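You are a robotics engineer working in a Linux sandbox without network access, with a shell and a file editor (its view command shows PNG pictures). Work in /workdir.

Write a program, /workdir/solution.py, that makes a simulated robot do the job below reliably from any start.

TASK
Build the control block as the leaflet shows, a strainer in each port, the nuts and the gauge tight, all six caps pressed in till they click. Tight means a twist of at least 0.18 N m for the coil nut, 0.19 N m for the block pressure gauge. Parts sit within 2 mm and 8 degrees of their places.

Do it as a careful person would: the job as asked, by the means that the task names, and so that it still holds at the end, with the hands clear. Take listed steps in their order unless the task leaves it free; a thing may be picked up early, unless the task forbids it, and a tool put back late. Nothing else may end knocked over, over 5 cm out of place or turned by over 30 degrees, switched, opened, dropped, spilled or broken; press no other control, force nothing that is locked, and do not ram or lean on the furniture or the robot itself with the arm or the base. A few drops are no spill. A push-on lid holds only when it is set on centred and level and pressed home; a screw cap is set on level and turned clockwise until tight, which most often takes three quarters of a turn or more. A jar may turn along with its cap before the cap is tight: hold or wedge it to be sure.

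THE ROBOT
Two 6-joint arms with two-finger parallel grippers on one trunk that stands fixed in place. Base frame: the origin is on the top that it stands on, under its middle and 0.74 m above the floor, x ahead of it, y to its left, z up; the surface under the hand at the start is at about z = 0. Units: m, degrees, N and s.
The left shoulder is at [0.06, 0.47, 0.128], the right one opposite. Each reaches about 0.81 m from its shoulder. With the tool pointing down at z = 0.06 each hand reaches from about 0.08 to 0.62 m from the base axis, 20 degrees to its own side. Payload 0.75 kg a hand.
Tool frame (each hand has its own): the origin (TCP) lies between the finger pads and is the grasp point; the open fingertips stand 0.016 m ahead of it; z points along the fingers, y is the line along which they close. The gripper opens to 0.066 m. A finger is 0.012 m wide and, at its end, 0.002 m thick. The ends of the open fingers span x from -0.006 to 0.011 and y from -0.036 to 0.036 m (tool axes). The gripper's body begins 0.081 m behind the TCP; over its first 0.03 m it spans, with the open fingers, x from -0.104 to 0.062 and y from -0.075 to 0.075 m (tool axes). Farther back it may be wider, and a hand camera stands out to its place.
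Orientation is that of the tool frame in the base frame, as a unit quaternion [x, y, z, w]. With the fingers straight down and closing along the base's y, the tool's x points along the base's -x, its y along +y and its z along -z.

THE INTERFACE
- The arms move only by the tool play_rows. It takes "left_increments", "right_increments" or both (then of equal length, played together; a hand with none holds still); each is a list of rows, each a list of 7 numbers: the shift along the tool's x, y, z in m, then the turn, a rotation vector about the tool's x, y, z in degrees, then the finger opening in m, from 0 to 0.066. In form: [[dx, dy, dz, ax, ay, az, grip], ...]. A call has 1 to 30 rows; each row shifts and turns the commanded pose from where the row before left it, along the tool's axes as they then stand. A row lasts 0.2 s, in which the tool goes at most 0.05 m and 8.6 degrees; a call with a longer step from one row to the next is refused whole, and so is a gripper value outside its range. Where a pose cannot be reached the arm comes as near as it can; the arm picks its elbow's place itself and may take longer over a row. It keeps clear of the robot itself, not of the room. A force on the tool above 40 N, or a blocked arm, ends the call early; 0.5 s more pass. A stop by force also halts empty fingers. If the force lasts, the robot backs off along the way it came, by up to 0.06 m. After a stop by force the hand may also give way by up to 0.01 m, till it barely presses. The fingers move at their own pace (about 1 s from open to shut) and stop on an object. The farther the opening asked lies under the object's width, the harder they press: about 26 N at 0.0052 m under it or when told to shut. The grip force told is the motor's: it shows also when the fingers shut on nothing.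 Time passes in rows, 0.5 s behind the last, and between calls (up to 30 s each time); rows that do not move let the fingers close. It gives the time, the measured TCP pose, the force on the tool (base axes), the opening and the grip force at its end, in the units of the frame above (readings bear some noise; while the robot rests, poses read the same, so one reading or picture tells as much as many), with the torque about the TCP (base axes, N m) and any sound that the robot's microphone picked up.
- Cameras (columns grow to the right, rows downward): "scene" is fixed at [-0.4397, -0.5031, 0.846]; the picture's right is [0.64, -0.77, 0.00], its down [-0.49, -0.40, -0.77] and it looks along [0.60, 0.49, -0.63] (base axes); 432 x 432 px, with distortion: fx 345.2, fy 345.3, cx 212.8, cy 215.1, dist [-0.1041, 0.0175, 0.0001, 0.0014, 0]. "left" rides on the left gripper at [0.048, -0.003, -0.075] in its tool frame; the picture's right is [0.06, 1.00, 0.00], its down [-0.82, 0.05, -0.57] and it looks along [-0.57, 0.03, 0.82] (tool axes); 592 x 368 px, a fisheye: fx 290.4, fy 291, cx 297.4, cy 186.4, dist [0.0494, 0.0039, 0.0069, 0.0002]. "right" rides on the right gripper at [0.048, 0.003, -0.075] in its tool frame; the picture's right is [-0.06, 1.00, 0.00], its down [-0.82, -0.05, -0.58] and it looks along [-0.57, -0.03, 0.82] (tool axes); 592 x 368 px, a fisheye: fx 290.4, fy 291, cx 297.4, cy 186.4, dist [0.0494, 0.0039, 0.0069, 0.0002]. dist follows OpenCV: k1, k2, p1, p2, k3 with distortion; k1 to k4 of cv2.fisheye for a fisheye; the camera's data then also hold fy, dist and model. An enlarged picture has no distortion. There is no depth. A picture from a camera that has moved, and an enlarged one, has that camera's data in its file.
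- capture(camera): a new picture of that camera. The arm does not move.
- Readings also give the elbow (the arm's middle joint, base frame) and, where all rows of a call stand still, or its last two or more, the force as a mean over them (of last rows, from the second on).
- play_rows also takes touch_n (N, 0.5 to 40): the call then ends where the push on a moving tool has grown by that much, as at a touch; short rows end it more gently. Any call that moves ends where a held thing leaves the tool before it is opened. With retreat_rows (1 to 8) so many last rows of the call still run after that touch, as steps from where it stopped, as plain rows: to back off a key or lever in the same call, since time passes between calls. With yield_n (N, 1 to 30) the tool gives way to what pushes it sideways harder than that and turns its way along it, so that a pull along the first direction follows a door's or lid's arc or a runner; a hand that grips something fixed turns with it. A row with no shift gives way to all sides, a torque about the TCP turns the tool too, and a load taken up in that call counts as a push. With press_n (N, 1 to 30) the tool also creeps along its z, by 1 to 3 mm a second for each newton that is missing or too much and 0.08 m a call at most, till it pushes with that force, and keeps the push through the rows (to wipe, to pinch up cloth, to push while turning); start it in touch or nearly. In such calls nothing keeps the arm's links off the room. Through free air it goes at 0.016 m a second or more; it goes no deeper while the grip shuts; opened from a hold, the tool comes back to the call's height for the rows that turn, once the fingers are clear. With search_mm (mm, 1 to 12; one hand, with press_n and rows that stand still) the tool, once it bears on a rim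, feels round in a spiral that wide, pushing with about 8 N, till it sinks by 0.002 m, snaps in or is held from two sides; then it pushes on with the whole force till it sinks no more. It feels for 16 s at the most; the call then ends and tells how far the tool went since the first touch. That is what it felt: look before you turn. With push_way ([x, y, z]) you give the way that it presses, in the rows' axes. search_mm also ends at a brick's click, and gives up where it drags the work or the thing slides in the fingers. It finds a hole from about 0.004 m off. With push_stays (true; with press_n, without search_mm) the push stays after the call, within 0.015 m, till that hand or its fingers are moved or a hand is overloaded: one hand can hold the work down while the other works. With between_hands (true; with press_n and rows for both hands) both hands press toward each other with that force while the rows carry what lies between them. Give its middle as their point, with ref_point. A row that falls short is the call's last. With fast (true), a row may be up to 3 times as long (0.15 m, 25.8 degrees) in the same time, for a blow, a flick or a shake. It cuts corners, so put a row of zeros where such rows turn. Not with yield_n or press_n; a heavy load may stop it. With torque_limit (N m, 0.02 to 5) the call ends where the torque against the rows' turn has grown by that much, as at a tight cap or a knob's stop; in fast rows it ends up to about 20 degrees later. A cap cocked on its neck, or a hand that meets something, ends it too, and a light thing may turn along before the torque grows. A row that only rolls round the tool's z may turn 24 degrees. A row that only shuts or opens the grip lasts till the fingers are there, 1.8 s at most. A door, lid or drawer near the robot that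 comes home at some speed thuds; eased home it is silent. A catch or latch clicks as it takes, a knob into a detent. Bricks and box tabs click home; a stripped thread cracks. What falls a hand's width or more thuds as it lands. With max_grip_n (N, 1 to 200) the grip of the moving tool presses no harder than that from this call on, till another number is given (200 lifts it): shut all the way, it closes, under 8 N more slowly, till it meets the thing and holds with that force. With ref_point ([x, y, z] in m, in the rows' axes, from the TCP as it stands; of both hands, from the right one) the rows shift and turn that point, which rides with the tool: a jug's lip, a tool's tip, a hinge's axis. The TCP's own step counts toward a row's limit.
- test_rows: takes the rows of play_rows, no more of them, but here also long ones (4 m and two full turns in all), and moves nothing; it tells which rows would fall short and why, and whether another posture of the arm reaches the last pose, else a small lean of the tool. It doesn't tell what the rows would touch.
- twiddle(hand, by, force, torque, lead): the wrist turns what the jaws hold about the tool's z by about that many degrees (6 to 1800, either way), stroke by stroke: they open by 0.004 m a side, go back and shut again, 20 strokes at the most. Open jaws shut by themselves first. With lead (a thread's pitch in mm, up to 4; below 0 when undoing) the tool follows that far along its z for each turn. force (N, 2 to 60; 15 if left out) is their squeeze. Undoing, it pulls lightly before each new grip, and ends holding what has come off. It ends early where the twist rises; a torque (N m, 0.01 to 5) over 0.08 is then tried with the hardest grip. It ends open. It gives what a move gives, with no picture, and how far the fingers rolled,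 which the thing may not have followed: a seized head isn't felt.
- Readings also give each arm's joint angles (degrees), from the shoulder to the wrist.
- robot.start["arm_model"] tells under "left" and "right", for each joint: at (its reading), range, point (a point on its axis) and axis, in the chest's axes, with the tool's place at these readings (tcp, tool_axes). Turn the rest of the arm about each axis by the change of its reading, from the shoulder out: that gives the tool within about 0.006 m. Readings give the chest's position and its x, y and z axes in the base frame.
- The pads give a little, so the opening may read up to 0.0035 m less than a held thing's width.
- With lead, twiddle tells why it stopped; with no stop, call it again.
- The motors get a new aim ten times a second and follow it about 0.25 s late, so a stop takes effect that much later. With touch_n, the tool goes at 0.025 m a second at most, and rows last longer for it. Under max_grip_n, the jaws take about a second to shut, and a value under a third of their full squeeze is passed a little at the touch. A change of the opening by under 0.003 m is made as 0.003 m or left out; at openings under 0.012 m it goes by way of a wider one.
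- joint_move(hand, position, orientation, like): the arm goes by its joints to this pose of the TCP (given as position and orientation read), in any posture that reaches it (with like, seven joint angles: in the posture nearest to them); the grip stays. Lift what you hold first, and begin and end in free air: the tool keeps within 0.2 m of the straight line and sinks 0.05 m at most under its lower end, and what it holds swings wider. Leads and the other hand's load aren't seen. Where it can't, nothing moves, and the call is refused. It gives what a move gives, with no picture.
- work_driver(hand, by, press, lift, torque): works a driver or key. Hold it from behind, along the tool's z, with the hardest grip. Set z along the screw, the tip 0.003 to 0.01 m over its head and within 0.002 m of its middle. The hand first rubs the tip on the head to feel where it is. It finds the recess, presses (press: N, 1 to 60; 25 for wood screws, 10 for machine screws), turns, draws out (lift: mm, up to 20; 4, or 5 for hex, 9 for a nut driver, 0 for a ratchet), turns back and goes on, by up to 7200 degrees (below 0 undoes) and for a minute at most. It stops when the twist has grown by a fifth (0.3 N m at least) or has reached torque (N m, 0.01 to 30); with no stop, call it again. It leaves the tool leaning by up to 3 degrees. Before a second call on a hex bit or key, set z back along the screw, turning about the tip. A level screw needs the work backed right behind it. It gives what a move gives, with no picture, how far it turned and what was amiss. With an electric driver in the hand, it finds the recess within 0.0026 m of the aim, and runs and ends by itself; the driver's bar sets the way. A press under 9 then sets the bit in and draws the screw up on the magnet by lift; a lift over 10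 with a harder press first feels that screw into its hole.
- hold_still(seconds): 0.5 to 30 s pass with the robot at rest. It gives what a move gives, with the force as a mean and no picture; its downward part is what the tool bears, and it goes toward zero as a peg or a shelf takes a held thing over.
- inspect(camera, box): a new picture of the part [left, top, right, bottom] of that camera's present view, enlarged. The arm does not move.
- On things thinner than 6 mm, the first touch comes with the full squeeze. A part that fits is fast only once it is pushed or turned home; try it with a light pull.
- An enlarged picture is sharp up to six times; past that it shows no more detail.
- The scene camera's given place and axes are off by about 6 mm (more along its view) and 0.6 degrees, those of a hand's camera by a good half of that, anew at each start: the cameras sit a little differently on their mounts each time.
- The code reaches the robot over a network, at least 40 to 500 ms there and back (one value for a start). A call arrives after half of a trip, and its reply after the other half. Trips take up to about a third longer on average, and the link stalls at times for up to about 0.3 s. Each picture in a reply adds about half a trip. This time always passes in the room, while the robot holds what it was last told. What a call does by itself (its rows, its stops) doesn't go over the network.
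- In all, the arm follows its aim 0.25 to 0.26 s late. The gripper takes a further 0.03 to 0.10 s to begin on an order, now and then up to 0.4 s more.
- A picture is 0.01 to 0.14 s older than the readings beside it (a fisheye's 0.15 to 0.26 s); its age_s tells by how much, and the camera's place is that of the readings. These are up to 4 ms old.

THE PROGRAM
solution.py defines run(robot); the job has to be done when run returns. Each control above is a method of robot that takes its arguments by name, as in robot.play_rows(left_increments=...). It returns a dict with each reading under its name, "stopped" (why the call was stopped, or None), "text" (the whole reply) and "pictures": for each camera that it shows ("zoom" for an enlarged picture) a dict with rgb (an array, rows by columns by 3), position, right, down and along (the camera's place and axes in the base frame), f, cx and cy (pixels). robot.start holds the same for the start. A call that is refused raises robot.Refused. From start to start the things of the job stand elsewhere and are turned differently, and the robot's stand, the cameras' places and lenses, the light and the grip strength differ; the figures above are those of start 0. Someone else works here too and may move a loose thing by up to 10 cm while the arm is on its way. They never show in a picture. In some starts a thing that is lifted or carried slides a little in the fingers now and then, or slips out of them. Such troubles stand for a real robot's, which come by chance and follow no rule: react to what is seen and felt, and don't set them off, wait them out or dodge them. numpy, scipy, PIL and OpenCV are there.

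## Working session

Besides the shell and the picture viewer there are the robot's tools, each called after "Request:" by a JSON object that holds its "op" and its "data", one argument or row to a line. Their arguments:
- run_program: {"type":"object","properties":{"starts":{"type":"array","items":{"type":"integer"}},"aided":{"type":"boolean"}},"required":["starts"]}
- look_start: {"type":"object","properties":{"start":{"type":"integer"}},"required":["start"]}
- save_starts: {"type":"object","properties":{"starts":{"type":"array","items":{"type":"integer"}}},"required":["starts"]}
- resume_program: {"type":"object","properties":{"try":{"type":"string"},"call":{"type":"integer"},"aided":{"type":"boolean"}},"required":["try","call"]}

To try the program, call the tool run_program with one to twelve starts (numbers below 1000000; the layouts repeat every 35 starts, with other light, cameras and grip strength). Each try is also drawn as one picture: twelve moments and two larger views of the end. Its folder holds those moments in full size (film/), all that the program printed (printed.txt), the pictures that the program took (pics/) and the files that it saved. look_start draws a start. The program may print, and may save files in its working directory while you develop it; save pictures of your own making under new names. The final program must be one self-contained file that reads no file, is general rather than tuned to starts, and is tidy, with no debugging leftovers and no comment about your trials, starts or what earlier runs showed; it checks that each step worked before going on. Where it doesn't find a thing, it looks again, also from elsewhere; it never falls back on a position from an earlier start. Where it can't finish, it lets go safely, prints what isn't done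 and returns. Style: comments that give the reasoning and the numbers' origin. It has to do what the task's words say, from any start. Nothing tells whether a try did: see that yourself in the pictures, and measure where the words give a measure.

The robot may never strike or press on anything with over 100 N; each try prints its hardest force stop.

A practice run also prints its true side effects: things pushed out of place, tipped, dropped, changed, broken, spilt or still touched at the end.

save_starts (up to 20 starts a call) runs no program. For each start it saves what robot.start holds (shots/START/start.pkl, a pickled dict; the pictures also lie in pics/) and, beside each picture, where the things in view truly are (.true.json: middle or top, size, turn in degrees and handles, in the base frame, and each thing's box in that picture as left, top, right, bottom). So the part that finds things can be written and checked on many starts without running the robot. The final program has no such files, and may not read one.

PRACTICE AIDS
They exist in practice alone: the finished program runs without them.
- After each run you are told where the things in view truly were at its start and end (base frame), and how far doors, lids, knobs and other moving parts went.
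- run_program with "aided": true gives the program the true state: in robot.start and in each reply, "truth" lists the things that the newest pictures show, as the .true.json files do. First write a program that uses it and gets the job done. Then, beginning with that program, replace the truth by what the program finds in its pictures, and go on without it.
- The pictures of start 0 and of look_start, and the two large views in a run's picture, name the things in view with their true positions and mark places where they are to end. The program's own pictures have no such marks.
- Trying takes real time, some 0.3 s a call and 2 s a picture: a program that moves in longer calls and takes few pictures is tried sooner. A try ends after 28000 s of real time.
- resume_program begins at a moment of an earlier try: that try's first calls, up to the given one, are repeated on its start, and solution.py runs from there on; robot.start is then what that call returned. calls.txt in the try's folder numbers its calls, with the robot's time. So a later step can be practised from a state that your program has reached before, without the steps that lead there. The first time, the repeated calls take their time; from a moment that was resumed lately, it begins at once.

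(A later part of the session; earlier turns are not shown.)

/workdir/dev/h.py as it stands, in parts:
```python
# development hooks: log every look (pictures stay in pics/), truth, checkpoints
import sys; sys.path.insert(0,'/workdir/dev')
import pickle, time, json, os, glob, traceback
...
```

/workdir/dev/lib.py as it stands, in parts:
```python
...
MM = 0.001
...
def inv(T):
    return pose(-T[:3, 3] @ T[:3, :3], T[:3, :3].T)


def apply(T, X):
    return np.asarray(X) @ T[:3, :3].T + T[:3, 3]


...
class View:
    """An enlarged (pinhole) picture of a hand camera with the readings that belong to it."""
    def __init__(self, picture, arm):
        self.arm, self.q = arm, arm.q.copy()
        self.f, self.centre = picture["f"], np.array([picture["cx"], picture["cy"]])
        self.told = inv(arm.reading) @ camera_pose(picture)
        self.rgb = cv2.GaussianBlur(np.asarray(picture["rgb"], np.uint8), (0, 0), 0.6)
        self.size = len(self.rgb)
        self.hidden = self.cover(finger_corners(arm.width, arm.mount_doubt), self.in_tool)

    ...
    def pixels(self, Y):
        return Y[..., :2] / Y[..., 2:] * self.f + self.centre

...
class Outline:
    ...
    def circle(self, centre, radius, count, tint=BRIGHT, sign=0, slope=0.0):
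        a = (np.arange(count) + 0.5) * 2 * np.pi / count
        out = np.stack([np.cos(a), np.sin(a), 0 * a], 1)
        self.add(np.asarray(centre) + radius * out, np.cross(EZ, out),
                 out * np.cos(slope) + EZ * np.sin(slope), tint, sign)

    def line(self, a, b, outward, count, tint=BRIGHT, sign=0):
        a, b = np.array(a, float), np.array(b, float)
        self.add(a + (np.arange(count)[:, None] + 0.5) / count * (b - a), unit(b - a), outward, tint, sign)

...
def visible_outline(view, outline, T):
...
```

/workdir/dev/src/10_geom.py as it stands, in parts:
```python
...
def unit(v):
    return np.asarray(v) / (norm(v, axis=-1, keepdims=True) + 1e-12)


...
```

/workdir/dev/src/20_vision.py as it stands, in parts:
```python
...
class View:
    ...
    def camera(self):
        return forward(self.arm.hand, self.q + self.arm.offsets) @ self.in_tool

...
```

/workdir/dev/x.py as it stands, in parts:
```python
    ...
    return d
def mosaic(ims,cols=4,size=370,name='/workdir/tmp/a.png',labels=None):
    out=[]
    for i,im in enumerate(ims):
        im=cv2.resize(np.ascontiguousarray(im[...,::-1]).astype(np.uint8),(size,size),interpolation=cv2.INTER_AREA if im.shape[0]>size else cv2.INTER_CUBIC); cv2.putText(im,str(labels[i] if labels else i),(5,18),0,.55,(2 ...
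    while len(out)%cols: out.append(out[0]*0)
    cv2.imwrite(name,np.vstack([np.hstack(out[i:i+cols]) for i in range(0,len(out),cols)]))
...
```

Request:
{"op": "run_program", "data": {
  "starts": [0,1,3,4,5,8,10,11,14,15,16,18],
  "aided": true
}}

```text
start 0: the program ran to its end; ended at 226 s after 94 calls; force stops 0; side effects: none; picture: runs/017_start0/film.png
truly, at the start (base frame, m): coil spacer middle [0.184, 0.102, 0.005], turned 27.0 degrees; valve coil middle [0.425, 0.115, 0.022], turned -122.0 degrees; port strainer middle [0.266, -0.265, 0.011], turned -142.0 degrees; coil spacer middle [0.276, 0.356, 0.005], turned -27.0 degrees; valve coil middle [0.43, 0.314, 0.022], turned 60.0 degrees; port strainer middle [0.159, -0.19, 0.011], turned 44.0 degrees; coil spacer middle [0.091, 0.331, 0.005], turned 29.0 degrees; valve coil middle [0.316, 0.483, 0.022], turned -22.0 degrees; port strainer middle [0.272, -0.313, 0.011], turned -31.0 degrees; coil nut middle [0.235, 0.102, 0.007], turned -87.0 degrees; terminal cap middle [0.223, -0.315, 0.01], turned 178.0 degrees; block port cap middle [0.079, 0.051, 0.012], turned -49.0 degrees; coil nut middle [0.056, 0.22, 0.007], turned 105.0 degrees; terminal cap middle [0.142, 0.018, 0.01], turned -8.0 degrees; block port cap middle [0.245, -0.18, 0.012], turned 159.0 degrees; coil nut middle [0.153, 0.279, 0.007], turned 60.0 degrees
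truly, at the end (base frame, m): coil spacer middle [0.184, 0.102, 0.005], turned 27.0 degrees; valve coil middle [0.425, 0.115, 0.022], turned -122.0 degrees; port strainer middle [0.266, -0.265, 0.011], turned -142.0 degrees; coil spacer middle [0.276, 0.356, 0.005], turned -27.0 degrees; valve coil middle [0.43, 0.314, 0.022], turned 60.0 degrees; port strainer middle [0.159, -0.19, 0.011], turned 44.0 degrees; coil spacer middle [0.091, 0.331, 0.005], turned 29.0 degrees; valve coil middle [0.316, 0.483, 0.022], turned -22.0 degrees; port strainer middle [0.272, -0.313, 0.011], turned -31.0 degrees; coil nut middle [0.235, 0.102, 0.007], turned -87.0 degrees; terminal cap middle [0.223, -0.315, 0.01], turned 178.0 degrees; block port cap middle [0.079, 0.051, 0.012], turned -49.0 degrees; coil nut middle [0.056, 0.22, 0.007], turned 105.0 degrees; terminal cap middle [0.142, 0.018, 0.01], turned -8.0 degrees; block port cap middle [0.245, -0.18, 0.012], turned 159.0 degrees; coil nut middle [0.153, 0.279, 0.007], turned 60.0 degrees
block [322.12  24.78  -0.13  13.97] 19 19 t 90.0
231 1071 938 794 690 621 484 384 no free way for the arm 312 287 268 243 203 no free way for the arm 174 141 no free way for the arm no free way for the arm no free way for the arm no free way for the arm no free way for the arm no free way for the arm no free way for the arm 133 123 119 112 104 98 93 no free way for the arm no free way for the arm 91 89 87 85
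sim 225 real 212 cpu 9

start 1: the program ran to its end; ended at 200 s after 101 calls; force stops 0; side effects: none; picture: runs/017_start1/film.png
truly, at the start (base frame, m): coil spacer middle [0.264, 0.238, 0.005], turned 81.0 degrees; valve coil middle [0.496, 0.319, 0.022], turned 53.0 degrees; port strainer middle [0.487, -0.282, 0.011], turned -114.0 degrees; coil spacer middle [0.092, 0.166, 0.005], turned 141.0 degrees; valve coil middle [0.256, 0.169, 0.022], turned 103.0 degrees; port strainer middle [0.166, -0.048, 0.011], turned -133.0 degrees; coil spacer middle [0.264, 0.333, 0.005], turned -77.0 degrees; valve coil middle [0.046, 0.255, 0.022], turned -124.0 degrees; port strainer middle [0.407, -0.023, 0.011], turned -130.0 degrees; coil nut middle [0.416, 0.034, 0.007], turned -67.0 degrees; terminal cap middle [0.266, -0.293, 0.01], turned -68.0 degrees; block port cap middle [0.155, -0.106, 0.012], turned -6.0 degrees; coil nut middle [0.162, 0.138, 0.007], turned 146.0 degrees; terminal cap middle [0.225, -0.445, 0.01], turned 17.0 degrees; block port cap middle [0.406, -0.491, 0.012], turned 98.0 degrees; coil nut middle [0.427, 0.208, 0.007], turned 75.0 degrees
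truly, at the end (base frame, m): coil spacer middle [0.264, 0.238, 0.005], turned 81.0 degrees; valve coil middle [0.496, 0.319, 0.022], turned 53.0 degrees; port strainer middle [0.487, -0.282, 0.011], turned -114.0 degrees; coil spacer middle [0.092, 0.166, 0.005], turned 141.0 degrees; valve coil middle [0.256, 0.169, 0.022], turned 103.0 degrees; port strainer middle [0.166, -0.048, 0.011], turned -133.0 degrees; coil spacer middle [0.264, 0.333, 0.005], turned -77.0 degrees; valve coil middle [0.046, 0.255, 0.022], turned -124.0 degrees; port strainer middle [0.407, -0.023, 0.011], turned -130.0 degrees; coil nut middle [0.416, 0.034, 0.007], turned -67.0 degrees; terminal cap middle [0.266, -0.293, 0.01], turned -68.0 degrees; block port cap middle [0.155, -0.106, 0.012], turned -6.0 degrees; coil nut middle [0.162, 0.138, 0.007], turned 146.0 degrees; terminal cap middle [0.225, -0.445, 0.01], turned 17.0 degrees; block port cap middle [0.406, -0.491, 0.012], turned 98.0 degrees; coil nut middle [0.427, 0.208, 0.007], turned 75.0 degrees
block [319.2  -32.66   1.45  -9.34] 19 19 t 76.2
231 1067 922 785 709 617 468 367 no free way for the arm 288 256 236 219 179 156 no free way for the arm 140 132 124 115 106 102 no free way for the arm 98 97 95 93 no free way for the arm 89 85 83 81 80 80
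sim 200 real 195 cpu 7

start 3: the program ran to its end; ended at 216 s after 97 calls; force stops 0; side effects: none; picture: runs/017_start3/film.png
truly, at the start (base frame, m): coil spacer middle [0.425, 0.348, 0.005], turned 159.0 degrees; valve coil middle [0.311, 0.299, 0.022], turned 111.0 degrees; port strainer middle [0.474, -0.332, 0.011], turned 5.0 degrees; coil spacer middle [0.161, 0.11, 0.005], turned 71.0 degrees; valve coil middle [0.48, 0.443, 0.022], turned 73.0 degrees; port strainer middle [0.07, -0.336, 0.011], turned -84.0 degrees; coil spacer middle [0.332, 0.388, 0.005], turned 145.0 degrees; valve coil middle [0.332, 0.554, 0.022], turned 137.0 degrees; port strainer middle [0.403, 0.114, 0.011], turned 44.0 degrees; coil nut middle [0.399, 0.164, 0.007], turned 38.0 degrees; terminal cap middle [0.279, -0.388, 0.01], turned -23.0 degrees; block port cap middle [0.435, 0.009, 0.012], turned -101.0 degrees; coil nut middle [0.234, 0.126, 0.007], turned -120.0 degrees; terminal cap middle [0.08, 0.142, 0.01], turned 111.0 degrees; block port cap middle [0.175, -0.027, 0.012], turned 56.0 degrees; coil nut middle [0.141, 0.256, 0.007], turned -126.0 degrees
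truly, at the end (base frame, m): coil spacer middle [0.425, 0.348, 0.005], turned 159.0 degrees; valve coil middle [0.311, 0.299, 0.022], turned 111.0 degrees; coil spacer middle [0.161, 0.11, 0.005], turned 71.0 degrees; valve coil middle [0.48, 0.443, 0.022], turned 73.0 degrees; port strainer middle [0.07, -0.336, 0.011], turned -84.0 degrees; coil spacer middle [0.332, 0.388, 0.005], turned 145.0 degrees; valve coil middle [0.332, 0.554, 0.022], turned 137.0 degrees; port strainer middle [0.403, 0.114, 0.011], turned 44.0 degrees; coil nut middle [0.399, 0.164, 0.007], turned 38.0 degrees; terminal cap middle [0.279, -0.388, 0.01], turned -23.0 degrees; block port cap middle [0.435, 0.009, 0.012], turned -101.0 degrees; coil nut middle [0.234, 0.126, 0.007], turned -120.0 degrees; terminal cap middle [0.08, 0.142, 0.01], turned 111.0 degrees; block port cap middle [0.175, -0.027, 0.012], turned 56.0 degrees; coil nut middle [0.141, 0.256, 0.007], turned -126.0 degrees; terminal cap middle [0.117, -0.17, 0.01], turned 114.0 degrees
block [309.17  72.08  -0.39   0.56] 19 19 t 81.0
230 1071 937 785 666 582 456 355 no free way for the arm 290 267 247 227 189 161 no free way for the arm no free way for the arm no free way for the arm no free way for the arm 142 132 125 no free way for the arm 123 120 111 104 102 no free way for the arm 99 95 93 92
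sim 216 real 199 cpu 8

start 4: the program ran to its end; ended at 253 s after 99 calls; force stops 0; side effects: none; picture: runs/017_start4/film.png
truly, at the start (base frame, m): coil spacer middle [0.223, 0.235, 0.005], turned 65.0 degrees; valve coil middle [0.153, 0.295, 0.022], turned 166.0 degrees; port strainer middle [0.107, -0.089, 0.011], turned -150.0 degrees; coil spacer middle [0.241, 0.136, 0.005], turned -127.0 degrees; valve coil middle [0.056, 0.207, 0.022], turned -23.0 degrees; port strainer middle [0.341, -0.197, 0.011], turned 102.0 degrees; coil spacer middle [0.316, 0.179, 0.005], turned -42.0 degrees; valve coil middle [0.438, 0.414, 0.022], turned 167.0 degrees; port strainer middle [0.113, -0.178, 0.011], turned -24.0 degrees; coil nut middle [0.184, 0.093, 0.007], turned 11.0 degrees; terminal cap middle [0.164, -0.328, 0.01], turned -128.0 degrees; block port cap middle [0.125, 0.009, 0.012], turned 48.0 degrees; coil nut middle [0.289, 0.245, 0.007], turned -163.0 degrees; terminal cap middle [0.21, -0.455, 0.01], turned -176.0 degrees; block port cap middle [0.194, -0.076, 0.012], turned 23.0 degrees; coil nut middle [0.413, 0.227, 0.007], turned -150.0 degrees
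truly, at the end (base frame, m): coil spacer middle [0.223, 0.235, 0.005], turned 65.0 degrees; valve coil middle [0.153, 0.295, 0.022], turned 166.0 degrees; port strainer middle [0.107, -0.089, 0.011], turned -150.0 degrees; coil spacer middle [0.241, 0.136, 0.005], turned -127.0 degrees; valve coil middle [0.056, 0.207, 0.022], turned -23.0 degrees; port strainer middle [0.341, -0.197, 0.011], turned 102.0 degrees; coil spacer middle [0.316, 0.179, 0.005], turned -42.0 degrees; valve coil middle [0.438, 0.414, 0.022], turned 167.0 degrees; port strainer middle [0.113, -0.178, 0.011], turned -24.0 degrees; coil nut middle [0.184, 0.093, 0.007], turned 11.0 degrees; terminal cap middle [0.164, -0.328, 0.01], turned -128.0 degrees; block port cap middle [0.125, 0.009, 0.012], turned 48.0 degrees; coil nut middle [0.289, 0.245, 0.007], turned -163.0 degrees; terminal cap middle [0.21, -0.455, 0.01], turned -176.0 degrees; block port cap middle [0.194, -0.076, 0.012], turned 23.0 degrees; coil nut middle [0.413, 0.227, 0.007], turned -150.0 degrees
block [321.08 -29.17  -0.27   2.39] 19 19 t 92.8
231 1071 924 777 690 no free way for the arm 542 440 no free way for the arm 367 316 283 261 206 175 155 140 121 111 102 98 88 84 81 78 72 69 67 65
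sim 252 real 225 cpu 7

start 5: the program ran to its end; ended at 197 s after 98 calls; force stops 0; side effects: none; picture: runs/017_start5/film.png
truly, at the start (base frame, m): coil spacer middle [0.337, 0.327, 0.005], turned -21.0 degrees; valve coil middle [0.091, 0.212, 0.022], turned -95.0 degrees; port strainer middle [0.427, -0.219, 0.011], turned -174.0 degrees; coil spacer middle [0.336, 0.469, 0.005], turned -118.0 degrees; valve coil middle [0.159, 0.281, 0.022], turned -178.0 degrees; port strainer middle [0.39, -0.316, 0.011], turned -22.0 degrees; coil spacer middle [0.364, 0.22, 0.005], turned 103.0 degrees; valve coil middle [0.023, 0.291, 0.022], turned -60.0 degrees; port strainer middle [0.085, -0.046, 0.011], turned 95.0 degrees; coil nut middle [0.147, -0.064, 0.007], turned -4.0 degrees; terminal cap middle [0.16, 0.145, 0.01], turned -164.0 degrees; block port cap middle [0.147, -0.136, 0.012], turned 167.0 degrees; coil nut middle [0.362, 0.107, 0.007], turned 72.0 degrees; terminal cap middle [0.163, -0.329, 0.01], turned 168.0 degrees; block port cap middle [-0.018, -0.145, 0.012], turned 29.0 degrees; coil nut middle [0.472, 0.404, 0.007], turned -89.0 degrees
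truly, at the end (base frame, m): coil spacer middle [0.337, 0.327, 0.005], turned -21.0 degrees; valve coil middle [0.091, 0.212, 0.022], turned -95.0 degrees; port strainer middle [0.427, -0.219, 0.011], turned -174.0 degrees; coil spacer middle [0.336, 0.469, 0.005], turned -118.0 degrees; valve coil middle [0.159, 0.281, 0.022], turned -178.0 degrees; port strainer middle [0.39, -0.316, 0.011], turned -22.0 degrees; coil spacer middle [0.364, 0.22, 0.005], turned 103.0 degrees; valve coil middle [0.023, 0.291, 0.022], turned -60.0 degrees; port strainer middle [0.085, -0.046, 0.011], turned 95.0 degrees; coil nut middle [0.147, -0.064, 0.007], turned -4.0 degrees; terminal cap middle [0.16, 0.145, 0.01], turned -164.0 degrees; block port cap middle [0.147, -0.136, 0.012], turned 167.0 degrees; coil nut middle [0.362, 0.107, 0.007], turned 72.0 degrees; terminal cap middle [0.163, -0.329, 0.01], turned 168.0 degrees; block port cap middle [-0.018, -0.145, 0.012], turned 29.0 degrees; coil nut middle [0.472, 0.404, 0.007], turned -89.0 degrees
block [272.37  20.08   0.26  -1.85] 19 19 t 74.6
231 1070 932 787 712 622 484 410 318 287 260 220 194 no free way for the arm 164 141 119 no free way for the arm no free way for the arm no free way for the arm no free way for the arm 113 107 100 95 94 89 87 85 81 79 78 77
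sim 197 real 192 cpu 7

start 8: the program ran to its end; ended at 210 s after 95 calls; force stops 0; side effects: none; picture: runs/017_start8/film.png
truly, at the start (base frame, m): coil spacer middle [0.29, 0.455, 0.005], turned 7.0 degrees; valve coil middle [0.277, 0.344, 0.022], turned 21.0 degrees; port strainer middle [0.31, -0.412, 0.011], turned 114.0 degrees; coil spacer middle [0.124, 0.31, 0.005], turned 25.0 degrees; valve coil middle [0.392, 0.214, 0.022], turned 140.0 degrees; port strainer middle [0.183, -0.303, 0.011], turned 100.0 degrees; coil spacer middle [0.344, 0.302, 0.005], turned -161.0 degrees; valve coil middle [0.411, 0.433, 0.022], turned -146.0 degrees; port strainer middle [0.131, -0.304, 0.011], turned 79.0 degrees; coil nut middle [0.188, 0.345, 0.007], turned 179.0 degrees; terminal cap middle [0.402, -0.135, 0.01], turned -80.0 degrees; block port cap middle [0.214, -0.454, 0.012], turned 28.0 degrees; coil nut middle [0.485, 0.286, 0.007], turned -116.0 degrees; terminal cap middle [0.284, -0.248, 0.01], turned -96.0 degrees; block port cap middle [0.199, 0.076, 0.012], turned 163.0 degrees; coil nut middle [0.214, 0.237, 0.007], turned 53.0 degrees
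truly, at the end (base frame, m): coil spacer middle [0.29, 0.455, 0.005], turned 7.0 degrees; valve coil middle [0.277, 0.344, 0.022], turned 21.0 degrees; port strainer middle [0.31, -0.412, 0.011], turned 114.0 degrees; coil spacer middle [0.124, 0.31, 0.005], turned 25.0 degrees; valve coil middle [0.392, 0.214, 0.022], turned 140.0 degrees; port strainer middle [0.183, -0.303, 0.011], turned 100.0 degrees; coil spacer middle [0.344, 0.302, 0.005], turned -161.0 degrees; valve coil middle [0.411, 0.433, 0.022], turned -146.0 degrees; port strainer middle [0.131, -0.304, 0.011], turned 79.0 degrees; coil nut middle [0.188, 0.345, 0.007], turned 179.0 degrees; terminal cap middle [0.402, -0.135, 0.01], turned -80.0 degrees; block port cap middle [0.214, -0.454, 0.012], turned 28.0 degrees; coil nut middle [0.485, 0.286, 0.007], turned -116.0 degrees; terminal cap middle [0.284, -0.248, 0.01], turned -96.0 degrees; block port cap middle [0.199, 0.076, 0.012], turned 163.0 degrees; coil nut middle [0.214, 0.237, 0.007], turned 53.0 degrees
block [328.3   15.46   0.8  -15.  ] 19 19 t 85.9
231 1065 938 790 686 no free way for the arm 539 435 no free way for the arm no free way for the arm 363 291 247 221 209 196 174 153 134 126 123 117 no free way for the arm 113 110 106 100 95 92 87 no free way for the arm 85
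sim 209 real 195 cpu 9

start 10: the program ran to its end; ended at 199 s after 102 calls; force stops 0; side effects: none; picture: runs/017_start10/film.png
truly, at the start (base frame, m): coil spacer middle [0.084, 0.25, 0.005], turned -91.0 degrees; valve coil middle [0.351, 0.229, 0.022], turned 166.0 degrees; port strainer middle [0.261, -0.388, 0.011], turned -123.0 degrees; coil spacer middle [0.143, 0.021, 0.005], turned 158.0 degrees; valve coil middle [0.44, 0.395, 0.022], turned -85.0 degrees; port strainer middle [-0.002, -0.352, 0.011], turned 57.0 degrees; coil spacer middle [0.401, 0.119, 0.005], turned -120.0 degrees; valve coil middle [0.225, 0.054, 0.022], turned 153.0 degrees; port strainer middle [0.106, -0.35, 0.011], turned 62.0 degrees; coil nut middle [0.38, 0.308, 0.007], turned 42.0 degrees; terminal cap middle [0.541, -0.332, 0.01], turned -169.0 degrees; block port cap middle [0.358, -0.203, 0.012], turned -99.0 degrees; coil nut middle [0.402, 0.051, 0.007], turned 2.0 degrees; terminal cap middle [0.24, -0.058, 0.01], turned -30.0 degrees; block port cap middle [0.241, -0.112, 0.012], turned 53.0 degrees; coil nut middle [0.154, 0.333, 0.007], turned -29.0 degrees
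truly, at the end (base frame, m): coil spacer middle [0.084, 0.25, 0.005], turned -91.0 degrees; valve coil middle [0.351, 0.229, 0.022], turned 166.0 degrees; port strainer middle [0.261, -0.388, 0.011], turned -123.0 degrees; coil spacer middle [0.143, 0.021, 0.005], turned 158.0 degrees; valve coil middle [0.44, 0.395, 0.022], turned -85.0 degrees; port strainer middle [-0.002, -0.352, 0.011], turned 57.0 degrees; coil spacer middle [0.401, 0.119, 0.005], turned -120.0 degrees; valve coil middle [0.225, 0.054, 0.022], turned 153.0 degrees; port strainer middle [0.106, -0.35, 0.011], turned 62.0 degrees; coil nut middle [0.38, 0.308, 0.007], turned 42.0 degrees; terminal cap middle [0.541, -0.332, 0.01], turned -169.0 degrees; block port cap middle [0.358, -0.203, 0.012], turned -99.0 degrees; coil nut middle [0.402, 0.051, 0.007], turned 2.0 degrees; terminal cap middle [0.24, -0.058, 0.01], turned -30.0 degrees; block port cap middle [0.241, -0.112, 0.012], turned 53.0 degrees; coil nut middle [0.154, 0.333, 0.007], turned -29.0 degrees
block [323.04 -29.03   0.14  -4.04] 19 19 t 76.2
230 1071 919 768 664 516 414 no free way for the arm 347 308 270 no free way for the arm 247 227 196 170 150 136 129 no free way for the arm no free way for the arm no free way for the arm no free way for the arm 119 112 107 102 99 96 94 92 91 89 85 80 77 75
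sim 199 real 197 cpu 8

start 11: the program ran to its end; ended at 215 s after 99 calls; force stops 0; side effects: none; picture: runs/017_start11/film.png
truly, at the start (base frame, m): coil spacer middle [0.219, -0.013, 0.005], turned -171.0 degrees; valve coil middle [0.408, 0.09, 0.022], turned 175.0 degrees; port strainer middle [0.406, -0.073, 0.011], turned 119.0 degrees; coil spacer middle [0.39, 0.384, 0.005], turned -126.0 degrees; valve coil middle [0.355, 0.268, 0.022], turned -86.0 degrees; port strainer middle [0.121, -0.329, 0.011], turned -141.0 degrees; coil spacer middle [0.369, 0.455, 0.005], turned 76.0 degrees; valve coil middle [0.22, 0.292, 0.022], turned 147.0 degrees; port strainer middle [0.173, 0.075, 0.011], turned -34.0 degrees; coil nut middle [0.287, 0.256, 0.007], turned -61.0 degrees; terminal cap middle [0.438, -0.236, 0.01], turned 118.0 degrees; block port cap middle [0.104, 0.054, 0.012], turned -142.0 degrees; coil nut middle [0.242, 0.13, 0.007], turned 33.0 degrees; terminal cap middle [0.23, -0.226, 0.01], turned -106.0 degrees; block port cap middle [0.212, -0.112, 0.012], turned 175.0 degrees; coil nut middle [0.27, 0.398, 0.007], turned -87.0 degrees
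truly, at the end (base frame, m): coil spacer middle [0.219, -0.013, 0.005], turned -171.0 degrees; valve coil middle [0.408, 0.09, 0.022], turned 175.0 degrees; port strainer middle [0.406, -0.073, 0.011], turned 119.0 degrees; coil spacer middle [0.39, 0.384, 0.005], turned -126.0 degrees; valve coil middle [0.355, 0.268, 0.022], turned -86.0 degrees; port strainer middle [0.121, -0.329, 0.011], turned -141.0 degrees; coil spacer middle [0.369, 0.455, 0.005], turned 76.0 degrees; valve coil middle [0.22, 0.292, 0.022], turned 147.0 degrees; port strainer middle [0.173, 0.075, 0.011], turned -34.0 degrees; coil nut middle [0.287, 0.256, 0.007], turned -61.0 degrees; terminal cap middle [0.438, -0.236, 0.01], turned 118.0 degrees; block port cap middle [0.104, 0.054, 0.012], turned -142.0 degrees; coil nut middle [0.242, 0.13, 0.007], turned 33.0 degrees; terminal cap middle [0.23, -0.226, 0.01], turned -106.0 degrees; block port cap middle [0.212, -0.112, 0.012], turned 175.0 degrees; coil nut middle [0.27, 0.398, 0.007], turned -87.0 degrees
block [321.85  65.31   0.26  -6.79] 19 19 t 76.0
231 1066 926 777 666 586 451 348 no free way for the arm 289 258 no free way for the arm no free way for the arm 216 193 no free way for the arm no free way for the arm no free way for the arm no free way for the arm no free way for the arm no free way for the arm no free way for the arm no free way for the arm no free way for the arm no free way for the arm no free way for the arm no free way for the arm no free way for the arm no free way for the arm 173 159 146 132 124 121 113 107 102 98 92 86 83 81 79
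sim 215 real 201 cpu 10

start 14: the program ran to its end; ended at 227 s after 104 calls; force stops 0; side effects: none; picture: runs/017_start14/film.png
truly, at the start (base frame, m): coil spacer middle [0.12, 0.011, 0.005], turned 141.0 degrees; valve coil middle [0.512, 0.344, 0.022], turned -110.0 degrees; port strainer middle [0.034, -0.097, 0.011], turned 156.0 degrees; coil spacer middle [0.169, 0.219, 0.005], turned 74.0 degrees; valve coil middle [0.341, 0.242, 0.022], turned 82.0 degrees; port strainer middle [0.213, -0.105, 0.011], turned 103.0 degrees; coil spacer middle [0.38, 0.44, 0.005], turned 153.0 degrees; valve coil middle [0.364, 0.342, 0.022], turned -142.0 degrees; port strainer middle [0.209, -0.071, 0.011], turned 9.0 degrees; coil nut middle [0.243, 0.205, 0.007], turned 132.0 degrees; terminal cap middle [0.428, 0.138, 0.01], turned 73.0 degrees; block port cap middle [0.17, 0.1, 0.012], turned 20.0 degrees; coil nut middle [0.285, 0.328, 0.007], turned 67.0 degrees; terminal cap middle [0.268, -0.231, 0.01], turned 35.0 degrees; block port cap middle [0.102, -0.206, 0.012], turned 16.0 degrees; coil nut middle [0.042, 0.213, 0.007], turned -123.0 degrees
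truly, at the end (base frame, m): coil spacer middle [0.12, 0.011, 0.005], turned 141.0 degrees; valve coil middle [0.512, 0.344, 0.022], turned -110.0 degrees; port strainer middle [0.034, -0.097, 0.011], turned 156.0 degrees; coil spacer middle [0.169, 0.219, 0.005], turned 74.0 degrees; valve coil middle [0.341, 0.242, 0.022], turned 82.0 degrees; port strainer middle [0.213, -0.105, 0.011], turned 103.0 degrees; coil spacer middle [0.38, 0.44, 0.005], turned 153.0 degrees; valve coil middle [0.364, 0.342, 0.022], turned -142.0 degrees; port strainer middle [0.209, -0.071, 0.011], turned 9.0 degrees; coil nut middle [0.243, 0.205, 0.007], turned 132.0 degrees; terminal cap middle [0.428, 0.138, 0.01], turned 73.0 degrees; block port cap middle [0.17, 0.1, 0.012], turned 20.0 degrees; coil nut middle [0.285, 0.328, 0.007], turned 67.0 degrees; terminal cap middle [0.268, -0.231, 0.01], turned 35.0 degrees; block port cap middle [0.102, -0.206, 0.012], turned 16.0 degrees; coil nut middle [0.042, 0.213, 0.007], turned -123.0 degrees
block [323.13  24.23  -0.09  17.67] 19 19 t 82.9
230 1071 938 788 706 636 495 394 no free way for the arm 323 291 no free way for the arm 268 249 233 201 171 148 131 121 115 105 101 93 91 no free way for the arm 85 83 80 78 76 no free way for the arm 73 71 69
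sim 226 real 211 cpu 9

start 15: the program ran to its end; ended at 212 s after 96 calls; force stops 0; side effects: none; picture: runs/017_start15/film.png
truly, at the start (base frame, m): coil spacer middle [0.084, 0.236, 0.005], turned 27.0 degrees; valve coil middle [0.303, 0.389, 0.022], turned 34.0 degrees; port strainer middle [0.139, -0.319, 0.011], turned 179.0 degrees; coil spacer middle [0.424, 0.14, 0.005], turned 2.0 degrees; valve coil middle [0.46, 0.386, 0.022], turned 136.0 degrees; port strainer middle [0.242, 0.003, 0.011], turned -88.0 degrees; coil spacer middle [0.484, 0.514, 0.005], turned -158.0 degrees; valve coil middle [0.218, 0.544, 0.022], turned -73.0 degrees; port strainer middle [0.195, -0.245, 0.011], turned 0.0 degrees; coil nut middle [0.423, 0.302, 0.007], turned -49.0 degrees; terminal cap middle [0.197, 0.058, 0.01], turned -76.0 degrees; block port cap middle [0.404, -0.074, 0.012], turned 154.0 degrees; coil nut middle [0.32, 0.318, 0.007], turned -20.0 degrees; terminal cap middle [0.075, 0.016, 0.01], turned 161.0 degrees; block port cap middle [0.448, -0.187, 0.012], turned -37.0 degrees; coil nut middle [0.259, 0.459, 0.007], turned 178.0 degrees
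truly, at the end (base frame, m): coil spacer middle [0.084, 0.236, 0.005], turned 27.0 degrees; valve coil middle [0.303, 0.389, 0.022], turned 34.0 degrees; port strainer middle [0.139, -0.319, 0.011], turned 179.0 degrees; coil spacer middle [0.424, 0.14, 0.005], turned 2.0 degrees; valve coil middle [0.46, 0.386, 0.022], turned 136.0 degrees; port strainer middle [0.242, 0.003, 0.011], turned -88.0 degrees; coil spacer middle [0.484, 0.514, 0.005], turned -158.0 degrees; valve coil middle [0.218, 0.544, 0.022], turned -73.0 degrees; port strainer middle [0.195, -0.245, 0.011], turned 0.0 degrees; coil nut middle [0.423, 0.302, 0.007], turned -49.0 degrees; terminal cap middle [0.197, 0.058, 0.01], turned -76.0 degrees; block port cap middle [0.404, -0.074, 0.012], turned 154.0 degrees; coil nut middle [0.32, 0.318, 0.007], turned -20.0 degrees; terminal cap middle [0.075, 0.016, 0.01], turned 161.0 degrees; block port cap middle [0.448, -0.187, 0.012], turned -37.0 degrees; coil nut middle [0.259, 0.459, 0.007], turned 178.0 degrees
block [323.7   66.67   1.35   8.42] 19 19 t 78.0
232 1065 921 773 663 580 448 342 no free way for the arm 282 252 208 177 no free way for the arm no free way for the arm no free way for the arm no free way for the arm no free way for the arm no free way for the arm no free way for the arm no free way for the arm 157 140 125 120 110 103 95 91 86 84 82 80 78
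sim 212 real 195 cpu 7

start 16: the program ran to its end; ended at 198 s after 98 calls; force stops 0; side effects: none; picture: runs/017_start16/film.png
truly, at the start (base frame, m): coil spacer middle [0.217, -0.057, 0.005], turned -59.0 degrees; valve coil middle [0.171, 0.115, 0.022], turned -126.0 degrees; port strainer middle [0.412, -0.074, 0.011], turned -117.0 degrees; coil spacer middle [0.301, 0.199, 0.005], turned 34.0 degrees; valve coil middle [0.207, 0.28, 0.022], turned -48.0 degrees; port strainer middle [0.295, -0.199, 0.011], turned -122.0 degrees; coil spacer middle [0.494, 0.279, 0.005], turned 161.0 degrees; valve coil middle [0.383, 0.205, 0.022], turned 85.0 degrees; port strainer middle [0.159, -0.323, 0.011], turned 70.0 degrees; coil nut middle [0.422, 0.033, 0.007], turned -136.0 degrees; terminal cap middle [0.276, -0.423, 0.01], turned 8.0 degrees; block port cap middle [0.283, -0.377, 0.012], turned -17.0 degrees; coil nut middle [0.175, 0.187, 0.007], turned 11.0 degrees; terminal cap middle [0.227, -0.477, 0.01], turned -17.0 degrees; block port cap middle [0.561, -0.362, 0.012], turned 75.0 degrees; coil nut middle [0.289, 0.37, 0.007], turned -154.0 degrees
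truly, at the end (base frame, m): coil spacer middle [0.217, -0.057, 0.005], turned -59.0 degrees; valve coil middle [0.171, 0.115, 0.022], turned -126.0 degrees; port strainer middle [0.412, -0.074, 0.011], turned -117.0 degrees; coil spacer middle [0.301, 0.199, 0.005], turned 34.0 degrees; valve coil middle [0.207, 0.28, 0.022], turned -48.0 degrees; port strainer middle [0.295, -0.199, 0.011], turned -122.0 degrees; coil spacer middle [0.494, 0.279, 0.005], turned 161.0 degrees; valve coil middle [0.383, 0.205, 0.022], turned 85.0 degrees; coil nut middle [0.422, 0.033, 0.007], turned -136.0 degrees; terminal cap middle [0.276, -0.423, 0.01], turned 8.0 degrees; block port cap middle [0.283, -0.377, 0.012], turned -17.0 degrees; coil nut middle [0.175, 0.187, 0.007], turned 11.0 degrees; terminal cap middle [0.227, -0.477, 0.01], turned -17.0 degrees; block port cap middle [0.561, -0.362, 0.012], turned 75.0 degrees; coil nut middle [0.289, 0.37, 0.007], turned -154.0 degrees; terminal cap middle [0.123, -0.073, 0.01], turned -9.0 degrees
block [321.04 -28.    -0.15   1.09] 19 19 t 76.0
231 1071 918 778 704 612 460 378 no free way for the arm 309 260 238 199 176 no free way for the arm 158 149 141 121 101 96 94 91 88 86 82 78 76 74 73
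sim 197 real 190 cpu 6

start 18: the program ran to its end; ended at 205 s after 100 calls; force stops 0; side effects: none; picture: runs/017_start18/film.png
truly, at the start (base frame, m): coil spacer middle [0.266, 0.245, 0.005], turned -66.0 degrees; valve coil middle [0.188, 0.098, 0.022], turned -38.0 degrees; port strainer middle [0.44, 0.045, 0.011], turned 64.0 degrees; coil spacer middle [0.455, 0.45, 0.005], turned -117.0 degrees; valve coil middle [0.246, 0.359, 0.022], turned -18.0 degrees; port strainer middle [0.427, 0.087, 0.011], turned -23.0 degrees; coil spacer middle [0.443, 0.209, 0.005], turned -158.0 degrees; valve coil middle [0.361, 0.487, 0.022], turned -102.0 degrees; port strainer middle [0.03, -0.123, 0.011], turned 149.0 degrees; coil nut middle [0.359, 0.222, 0.007], turned 106.0 degrees; terminal cap middle [0.406, -0.105, 0.01], turned 167.0 degrees; block port cap middle [0.234, -0.331, 0.012], turned -113.0 degrees; coil nut middle [0.39, 0.312, 0.007], turned 0.0 degrees; terminal cap middle [0.433, -0.219, 0.01], turned 140.0 degrees; block port cap middle [0.137, -0.013, 0.012], turned -83.0 degrees; coil nut middle [0.314, 0.363, 0.007], turned 172.0 degrees
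truly, at the end (base frame, m): coil spacer middle [0.266, 0.245, 0.005], turned -66.0 degrees; valve coil middle [0.188, 0.098, 0.022], turned -38.0 degrees; port strainer middle [0.44, 0.045, 0.011], turned 64.0 degrees; coil spacer middle [0.455, 0.45, 0.005], turned -117.0 degrees; valve coil middle [0.246, 0.359, 0.022], turned -18.0 degrees; port strainer middle [0.427, 0.087, 0.011], turned -23.0 degrees; coil spacer middle [0.443, 0.209, 0.005], turned -158.0 degrees; valve coil middle [0.361, 0.487, 0.022], turned -102.0 degrees; port strainer middle [0.03, -0.123, 0.011], turned 149.0 degrees; coil nut middle [0.359, 0.222, 0.007], turned 106.0 degrees; terminal cap middle [0.406, -0.105, 0.01], turned 167.0 degrees; block port cap middle [0.234, -0.331, 0.012], turned -113.0 degrees; coil nut middle [0.39, 0.312, 0.007], turned 0.0 degrees; terminal cap middle [0.433, -0.219, 0.01], turned 140.0 degrees; block port cap middle [0.137, -0.013, 0.012], turned -83.0 degrees; coil nut middle [0.314, 0.363, 0.007], turned 172.0 degrees
block [314.74  22.02  -0.09  -3.82] 19 19 t 73.6
231 1071 931 783 680 no free way for the arm 534 436 no free way for the arm no free way for the arm 361 287 240 225 204 192 179 160 141 124 115 106 101 98 94 90 86 82 78 75 no free way for the arm 73 69
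sim 205 real 190 cpu 8
```

```bash
cd /workdir && cat > dev/o.py <<'E'
# offline helpers
import sys; sys.path.insert(0,'/workdir/dev')
from lib import *; import lib, pickle, time, json, glob
np.set_printoptions(precision=2,suppress=True,linewidth=200)
class Stub: pass
def records(run):
    out=[]
    with open(f'/workdir/runs/{run}/looks.pkl','rb') as f:
        while True:
            try: out.append(pickle.load(f))
            except Exception: return out
def view_of(r,cal=None):
    a=Stub(); a.__dict__.update({k:r[k] for k in ('hand','q','reading','width','offsets','mount','mount_doubt')})
    if cal: a.offsets,a.mount=cal['arms'][a.hand]; a.mount_doubt=.0015
    pic=dict(r['pic'],rgb=cv2.imdecode(r['jpg'],1)); v=View(pic,a); v.raw=pic['rgb']; v.rec=r; return v
def load(run):
    cal=pickle.load(open(f'/workdir/runs/{run}/cal.pkl','rb')); return cal,[view_of(r,cal) for r in records(run)]
def mosaic(ims,cols=4,size=370,name='/workdir/tmp/a.png',labels=None):
    out=[]
    for i,im in enumerate(ims):
        im=cv2.resize(np.ascontiguousarray(im[...,::-1]).astype(np.uint8),(size,size),interpolation=cv2.INTER_AREA if im.shape[0]>size else cv2.INTER_CUBIC); cv2.putText(im,str(labels[i] if labels else i),(5,18),0,.55,(255,0,255),2); out.append(im)
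    while len(out)%cols: out.append(out[0]*0)
    cv2.imwrite(name,np.vstack([np.hstack(out[i:i+cols]) for i in range(0,len(out),cols)]))
def draw(im,uv,c=(255,0,255),k=1):
    for u in np.atleast_2d(uv):
        if np.abs(u).max()<5000: cv2.circle(im,tuple(int(round(x*16)) for x in ((u+.5)*k-.5)),16,c,-1,cv2.LINE_AA,4)
def rect(v,O,u,w,half,size=400,step=5,grid=True):
    t=(np.arange(size)+.5-size/2)/size*2*half*MM; P=np.array(O)+t[None,:,None]*u-t[:,None,None]*w
    Y=apply(inv(v.camera),P.reshape(-1,3)); Y[:,2]=np.maximum(Y[:,2],1e-3); uv=v.pixels(Y).reshape(size,size,2).astype(np.float32)
    im=cv2.remap(v.raw,uv,None,cv2.INTER_CUBIC); g=im.copy()
    for k in range(-int(half/step),int(half/step)+1):
        p=int(round(size/2+k*step*size/2/half-.5)); c=(255,0,255) if k==0 else (255,255,255) if k%2==0 else (0,0,0)
        cv2.line(g,(p,0),(p,size),c,1); cv2.line(g,(0,p),(size,p),c,1)
    return cv2.addWeighted(im,.7,g,.3,0) if grid else im
def overlay(v,outline,T,pad=1.25,size=400,crop=True):
    X,uv,n,ch,sg=visible_outline(v,outline,T)
    if len(uv)==0 or not crop: c=np.array([296,296.]); h=296
    else: c=(uv.min(0)+uv.max(0))/2; h=(uv.max(0)-uv.min(0)).max()/2*pad
    k=size/2/h; M=np.array([[k,0,size/2-k*c[0]],[0,k,size/2-k*c[1]]]); im=cv2.warpAffine(v.raw,M,(size,size),flags=cv2.INTER_CUBIC)
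    im=(255*(im/255.)**.8).astype(np.uint8)
    for u in uv: draw(im,M@np.r_[u,1])
    return im
E
python3 - <<'E'
import sys; sys.path.insert(0,'dev')
from o import *
cal,V=load('017_start1')
mosaic([v.raw for v in V[:42]],7,270)
T={}
for v in V:
    for t in v.rec['truth'] or []: T[t['name'],tuple(t['centre'])]=t
print(len(T),[(k) for k in T if k[0] not in('coil spacer','valve coil','port strainer','coil nut')])
E
```

```text
16 [('terminal cap', (0.266, -0.293, 0.01)), ('block port cap', (0.155, -0.106, 0.012)), ('terminal cap', (0.225, -0.445, 0.01)), ('block port cap', (0.406, -0.491, 0.012))]
```

View /workdir/tmp/a.png

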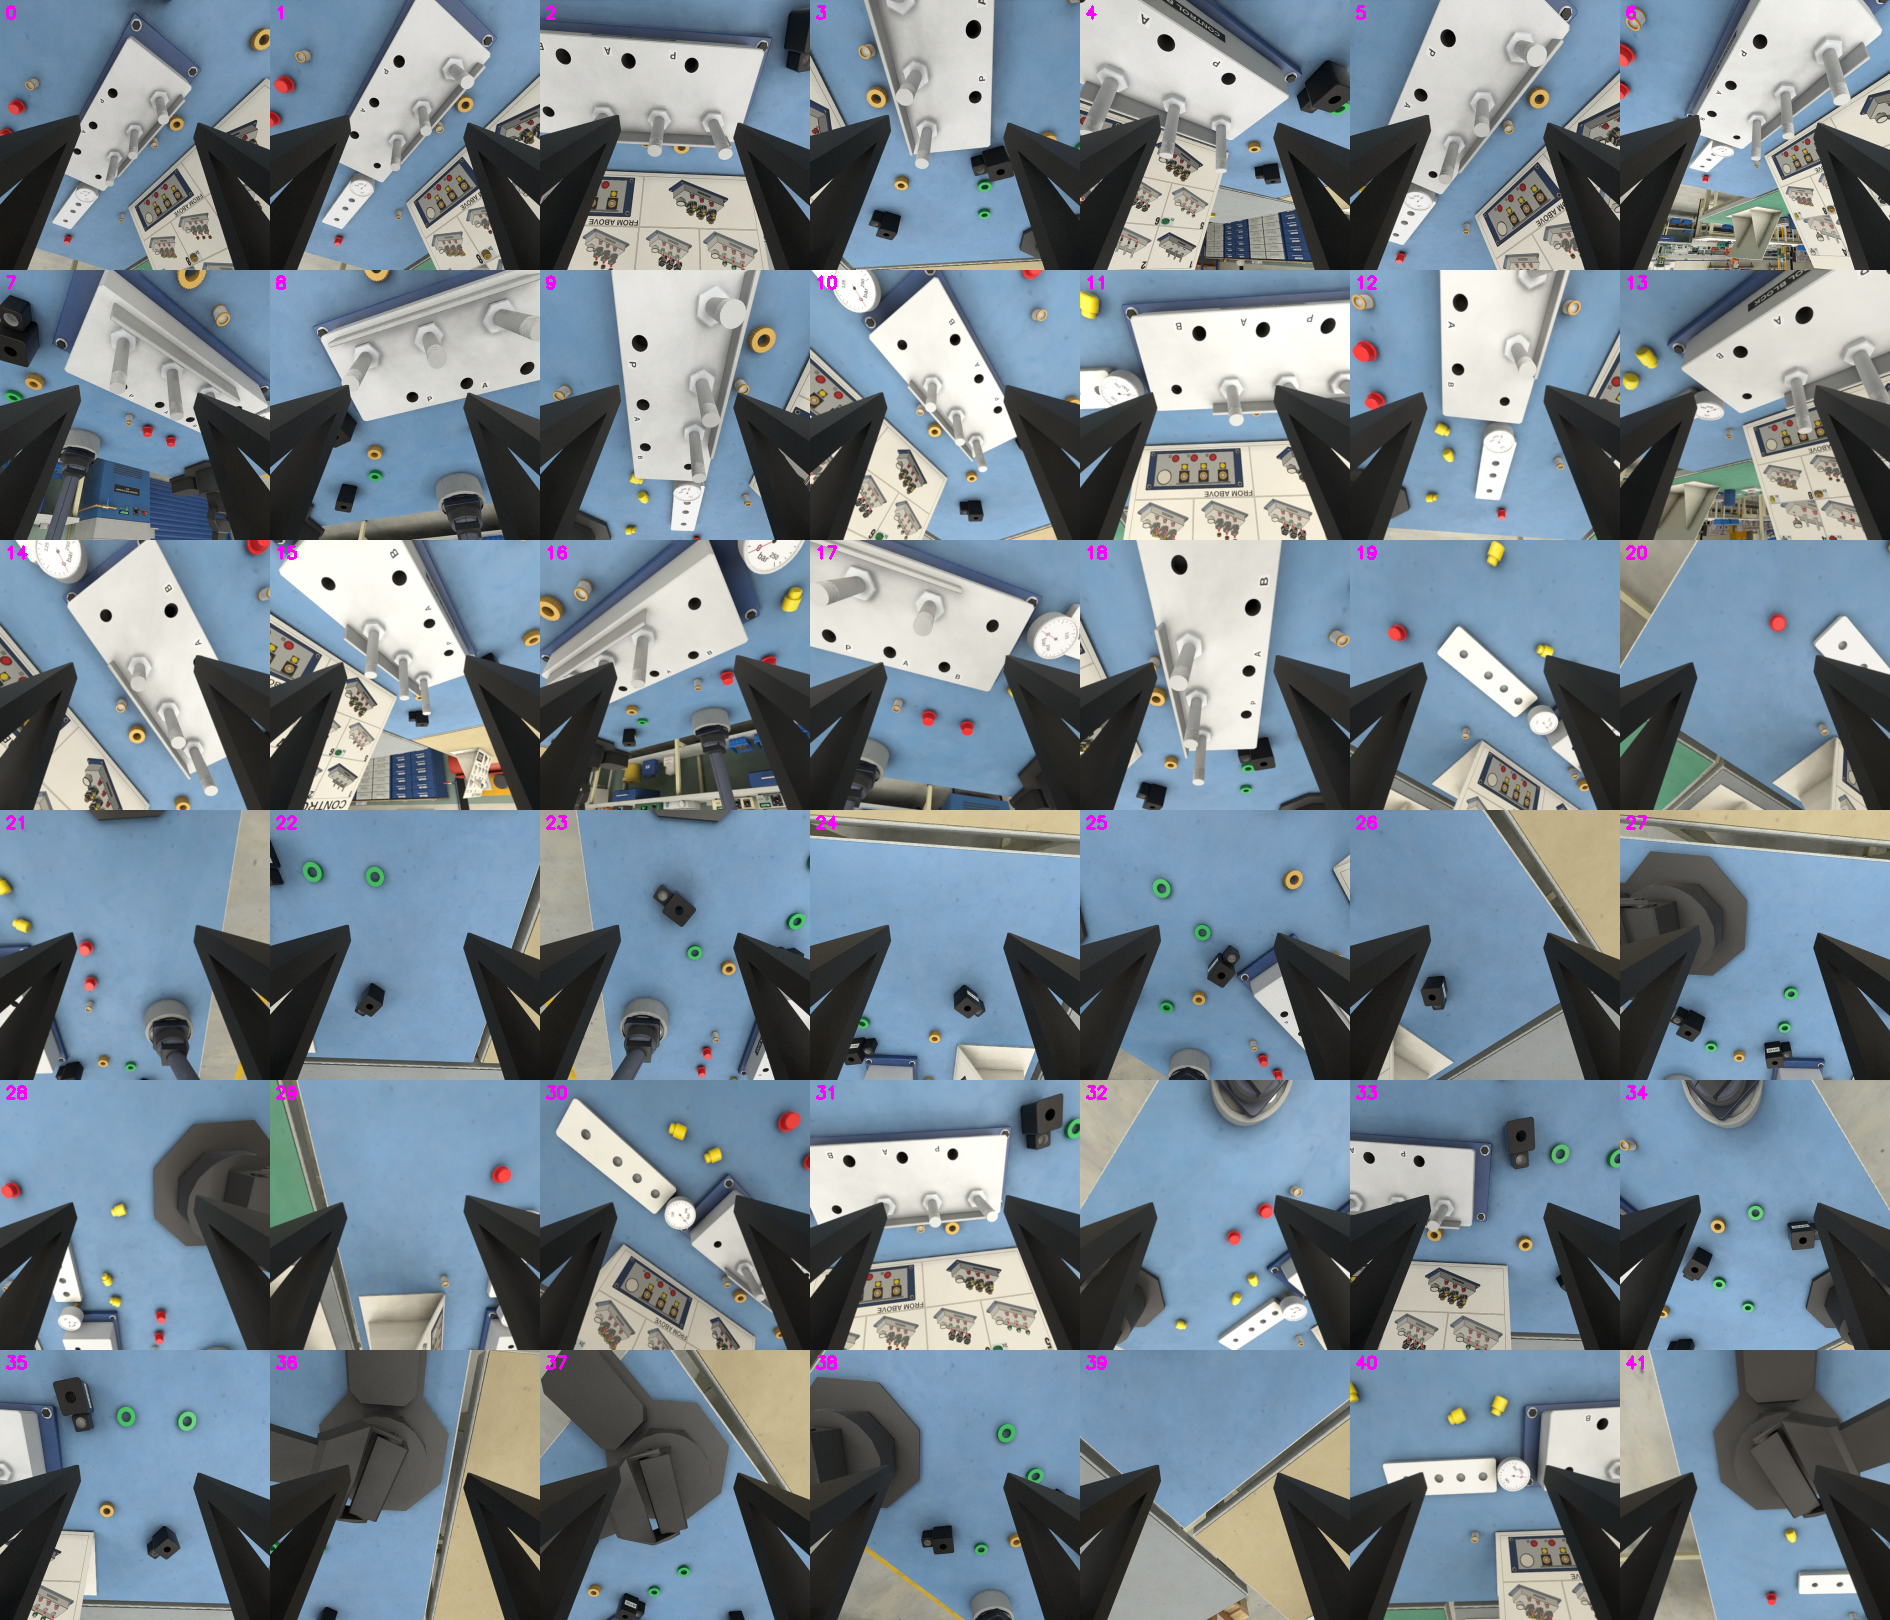

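```bash
cd /workdir && cat > dev/t6.py <<'E'
from o import *
ims=[];lab=[]
for s in (0,1,3,5,14,16):
    cal,V=load(f'017_start{s}')
    xs=np.arange(.78,-.16,-.002); ys=np.arange(.70,-.70,-.002); P=np.stack(np.meshgrid(xs,ys,indexing='ij')+[np.zeros((len(xs),len(ys)))],-1) if 0 else np.dstack([*np.meshgrid(xs,ys,indexing='ij'),np.zeros((len(xs),len(ys)))])
    best=np.full(P.shape[:2],-9.); out=np.zeros(P.shape,np.uint8)
    for v in V:
        Y=apply(inv(v.camera),P); ok=Y[...,2]>.02; Y[...,2]=np.maximum(Y[...,2],.02); uv=v.pixels(Y).astype(np.float32)
        im=cv2.remap(v.raw,uv,None,cv2.INTER_LINEAR); h=cv2.remap(cv2.dilate(v.hidden,np.ones((15,15),np.uint8)),uv,None,cv2.INTER_NEAREST,borderValue=1)
        f=im.astype(float); blue=(f[...,2]-f[...,0])/(f[...,2]+f[...,0]+1)>.12
        sc=unit(v.camera[:3,3]-P)[...,2]+.5*(blue&(f[...,1]>80)); sc[(h>0)|~ok]=-9
        m=sc>best; out[m]=im[m]; best[m]=sc[m]
    for x in np.arange(-.1,.8,.1): cv2.line(out,(0,int(round((.78-x)/.002))),(700,int(round((.78-x)/.002))),(255,255,0),1)
    for y in np.arange(-.6,.7,.1): cv2.line(out,(int(round((.7-y)/.002)),0),(int(round((.7-y)/.002)),470),(255,255,0),1)
    ims.append(out[...,::-1])
cv2.imwrite('/workdir/tmp/a.png',np.vstack([np.hstack(ims[i:i+2]) for i in (0,2,4)]))
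E
cd dev && python3 t6.py
```

```text
(no output)
```

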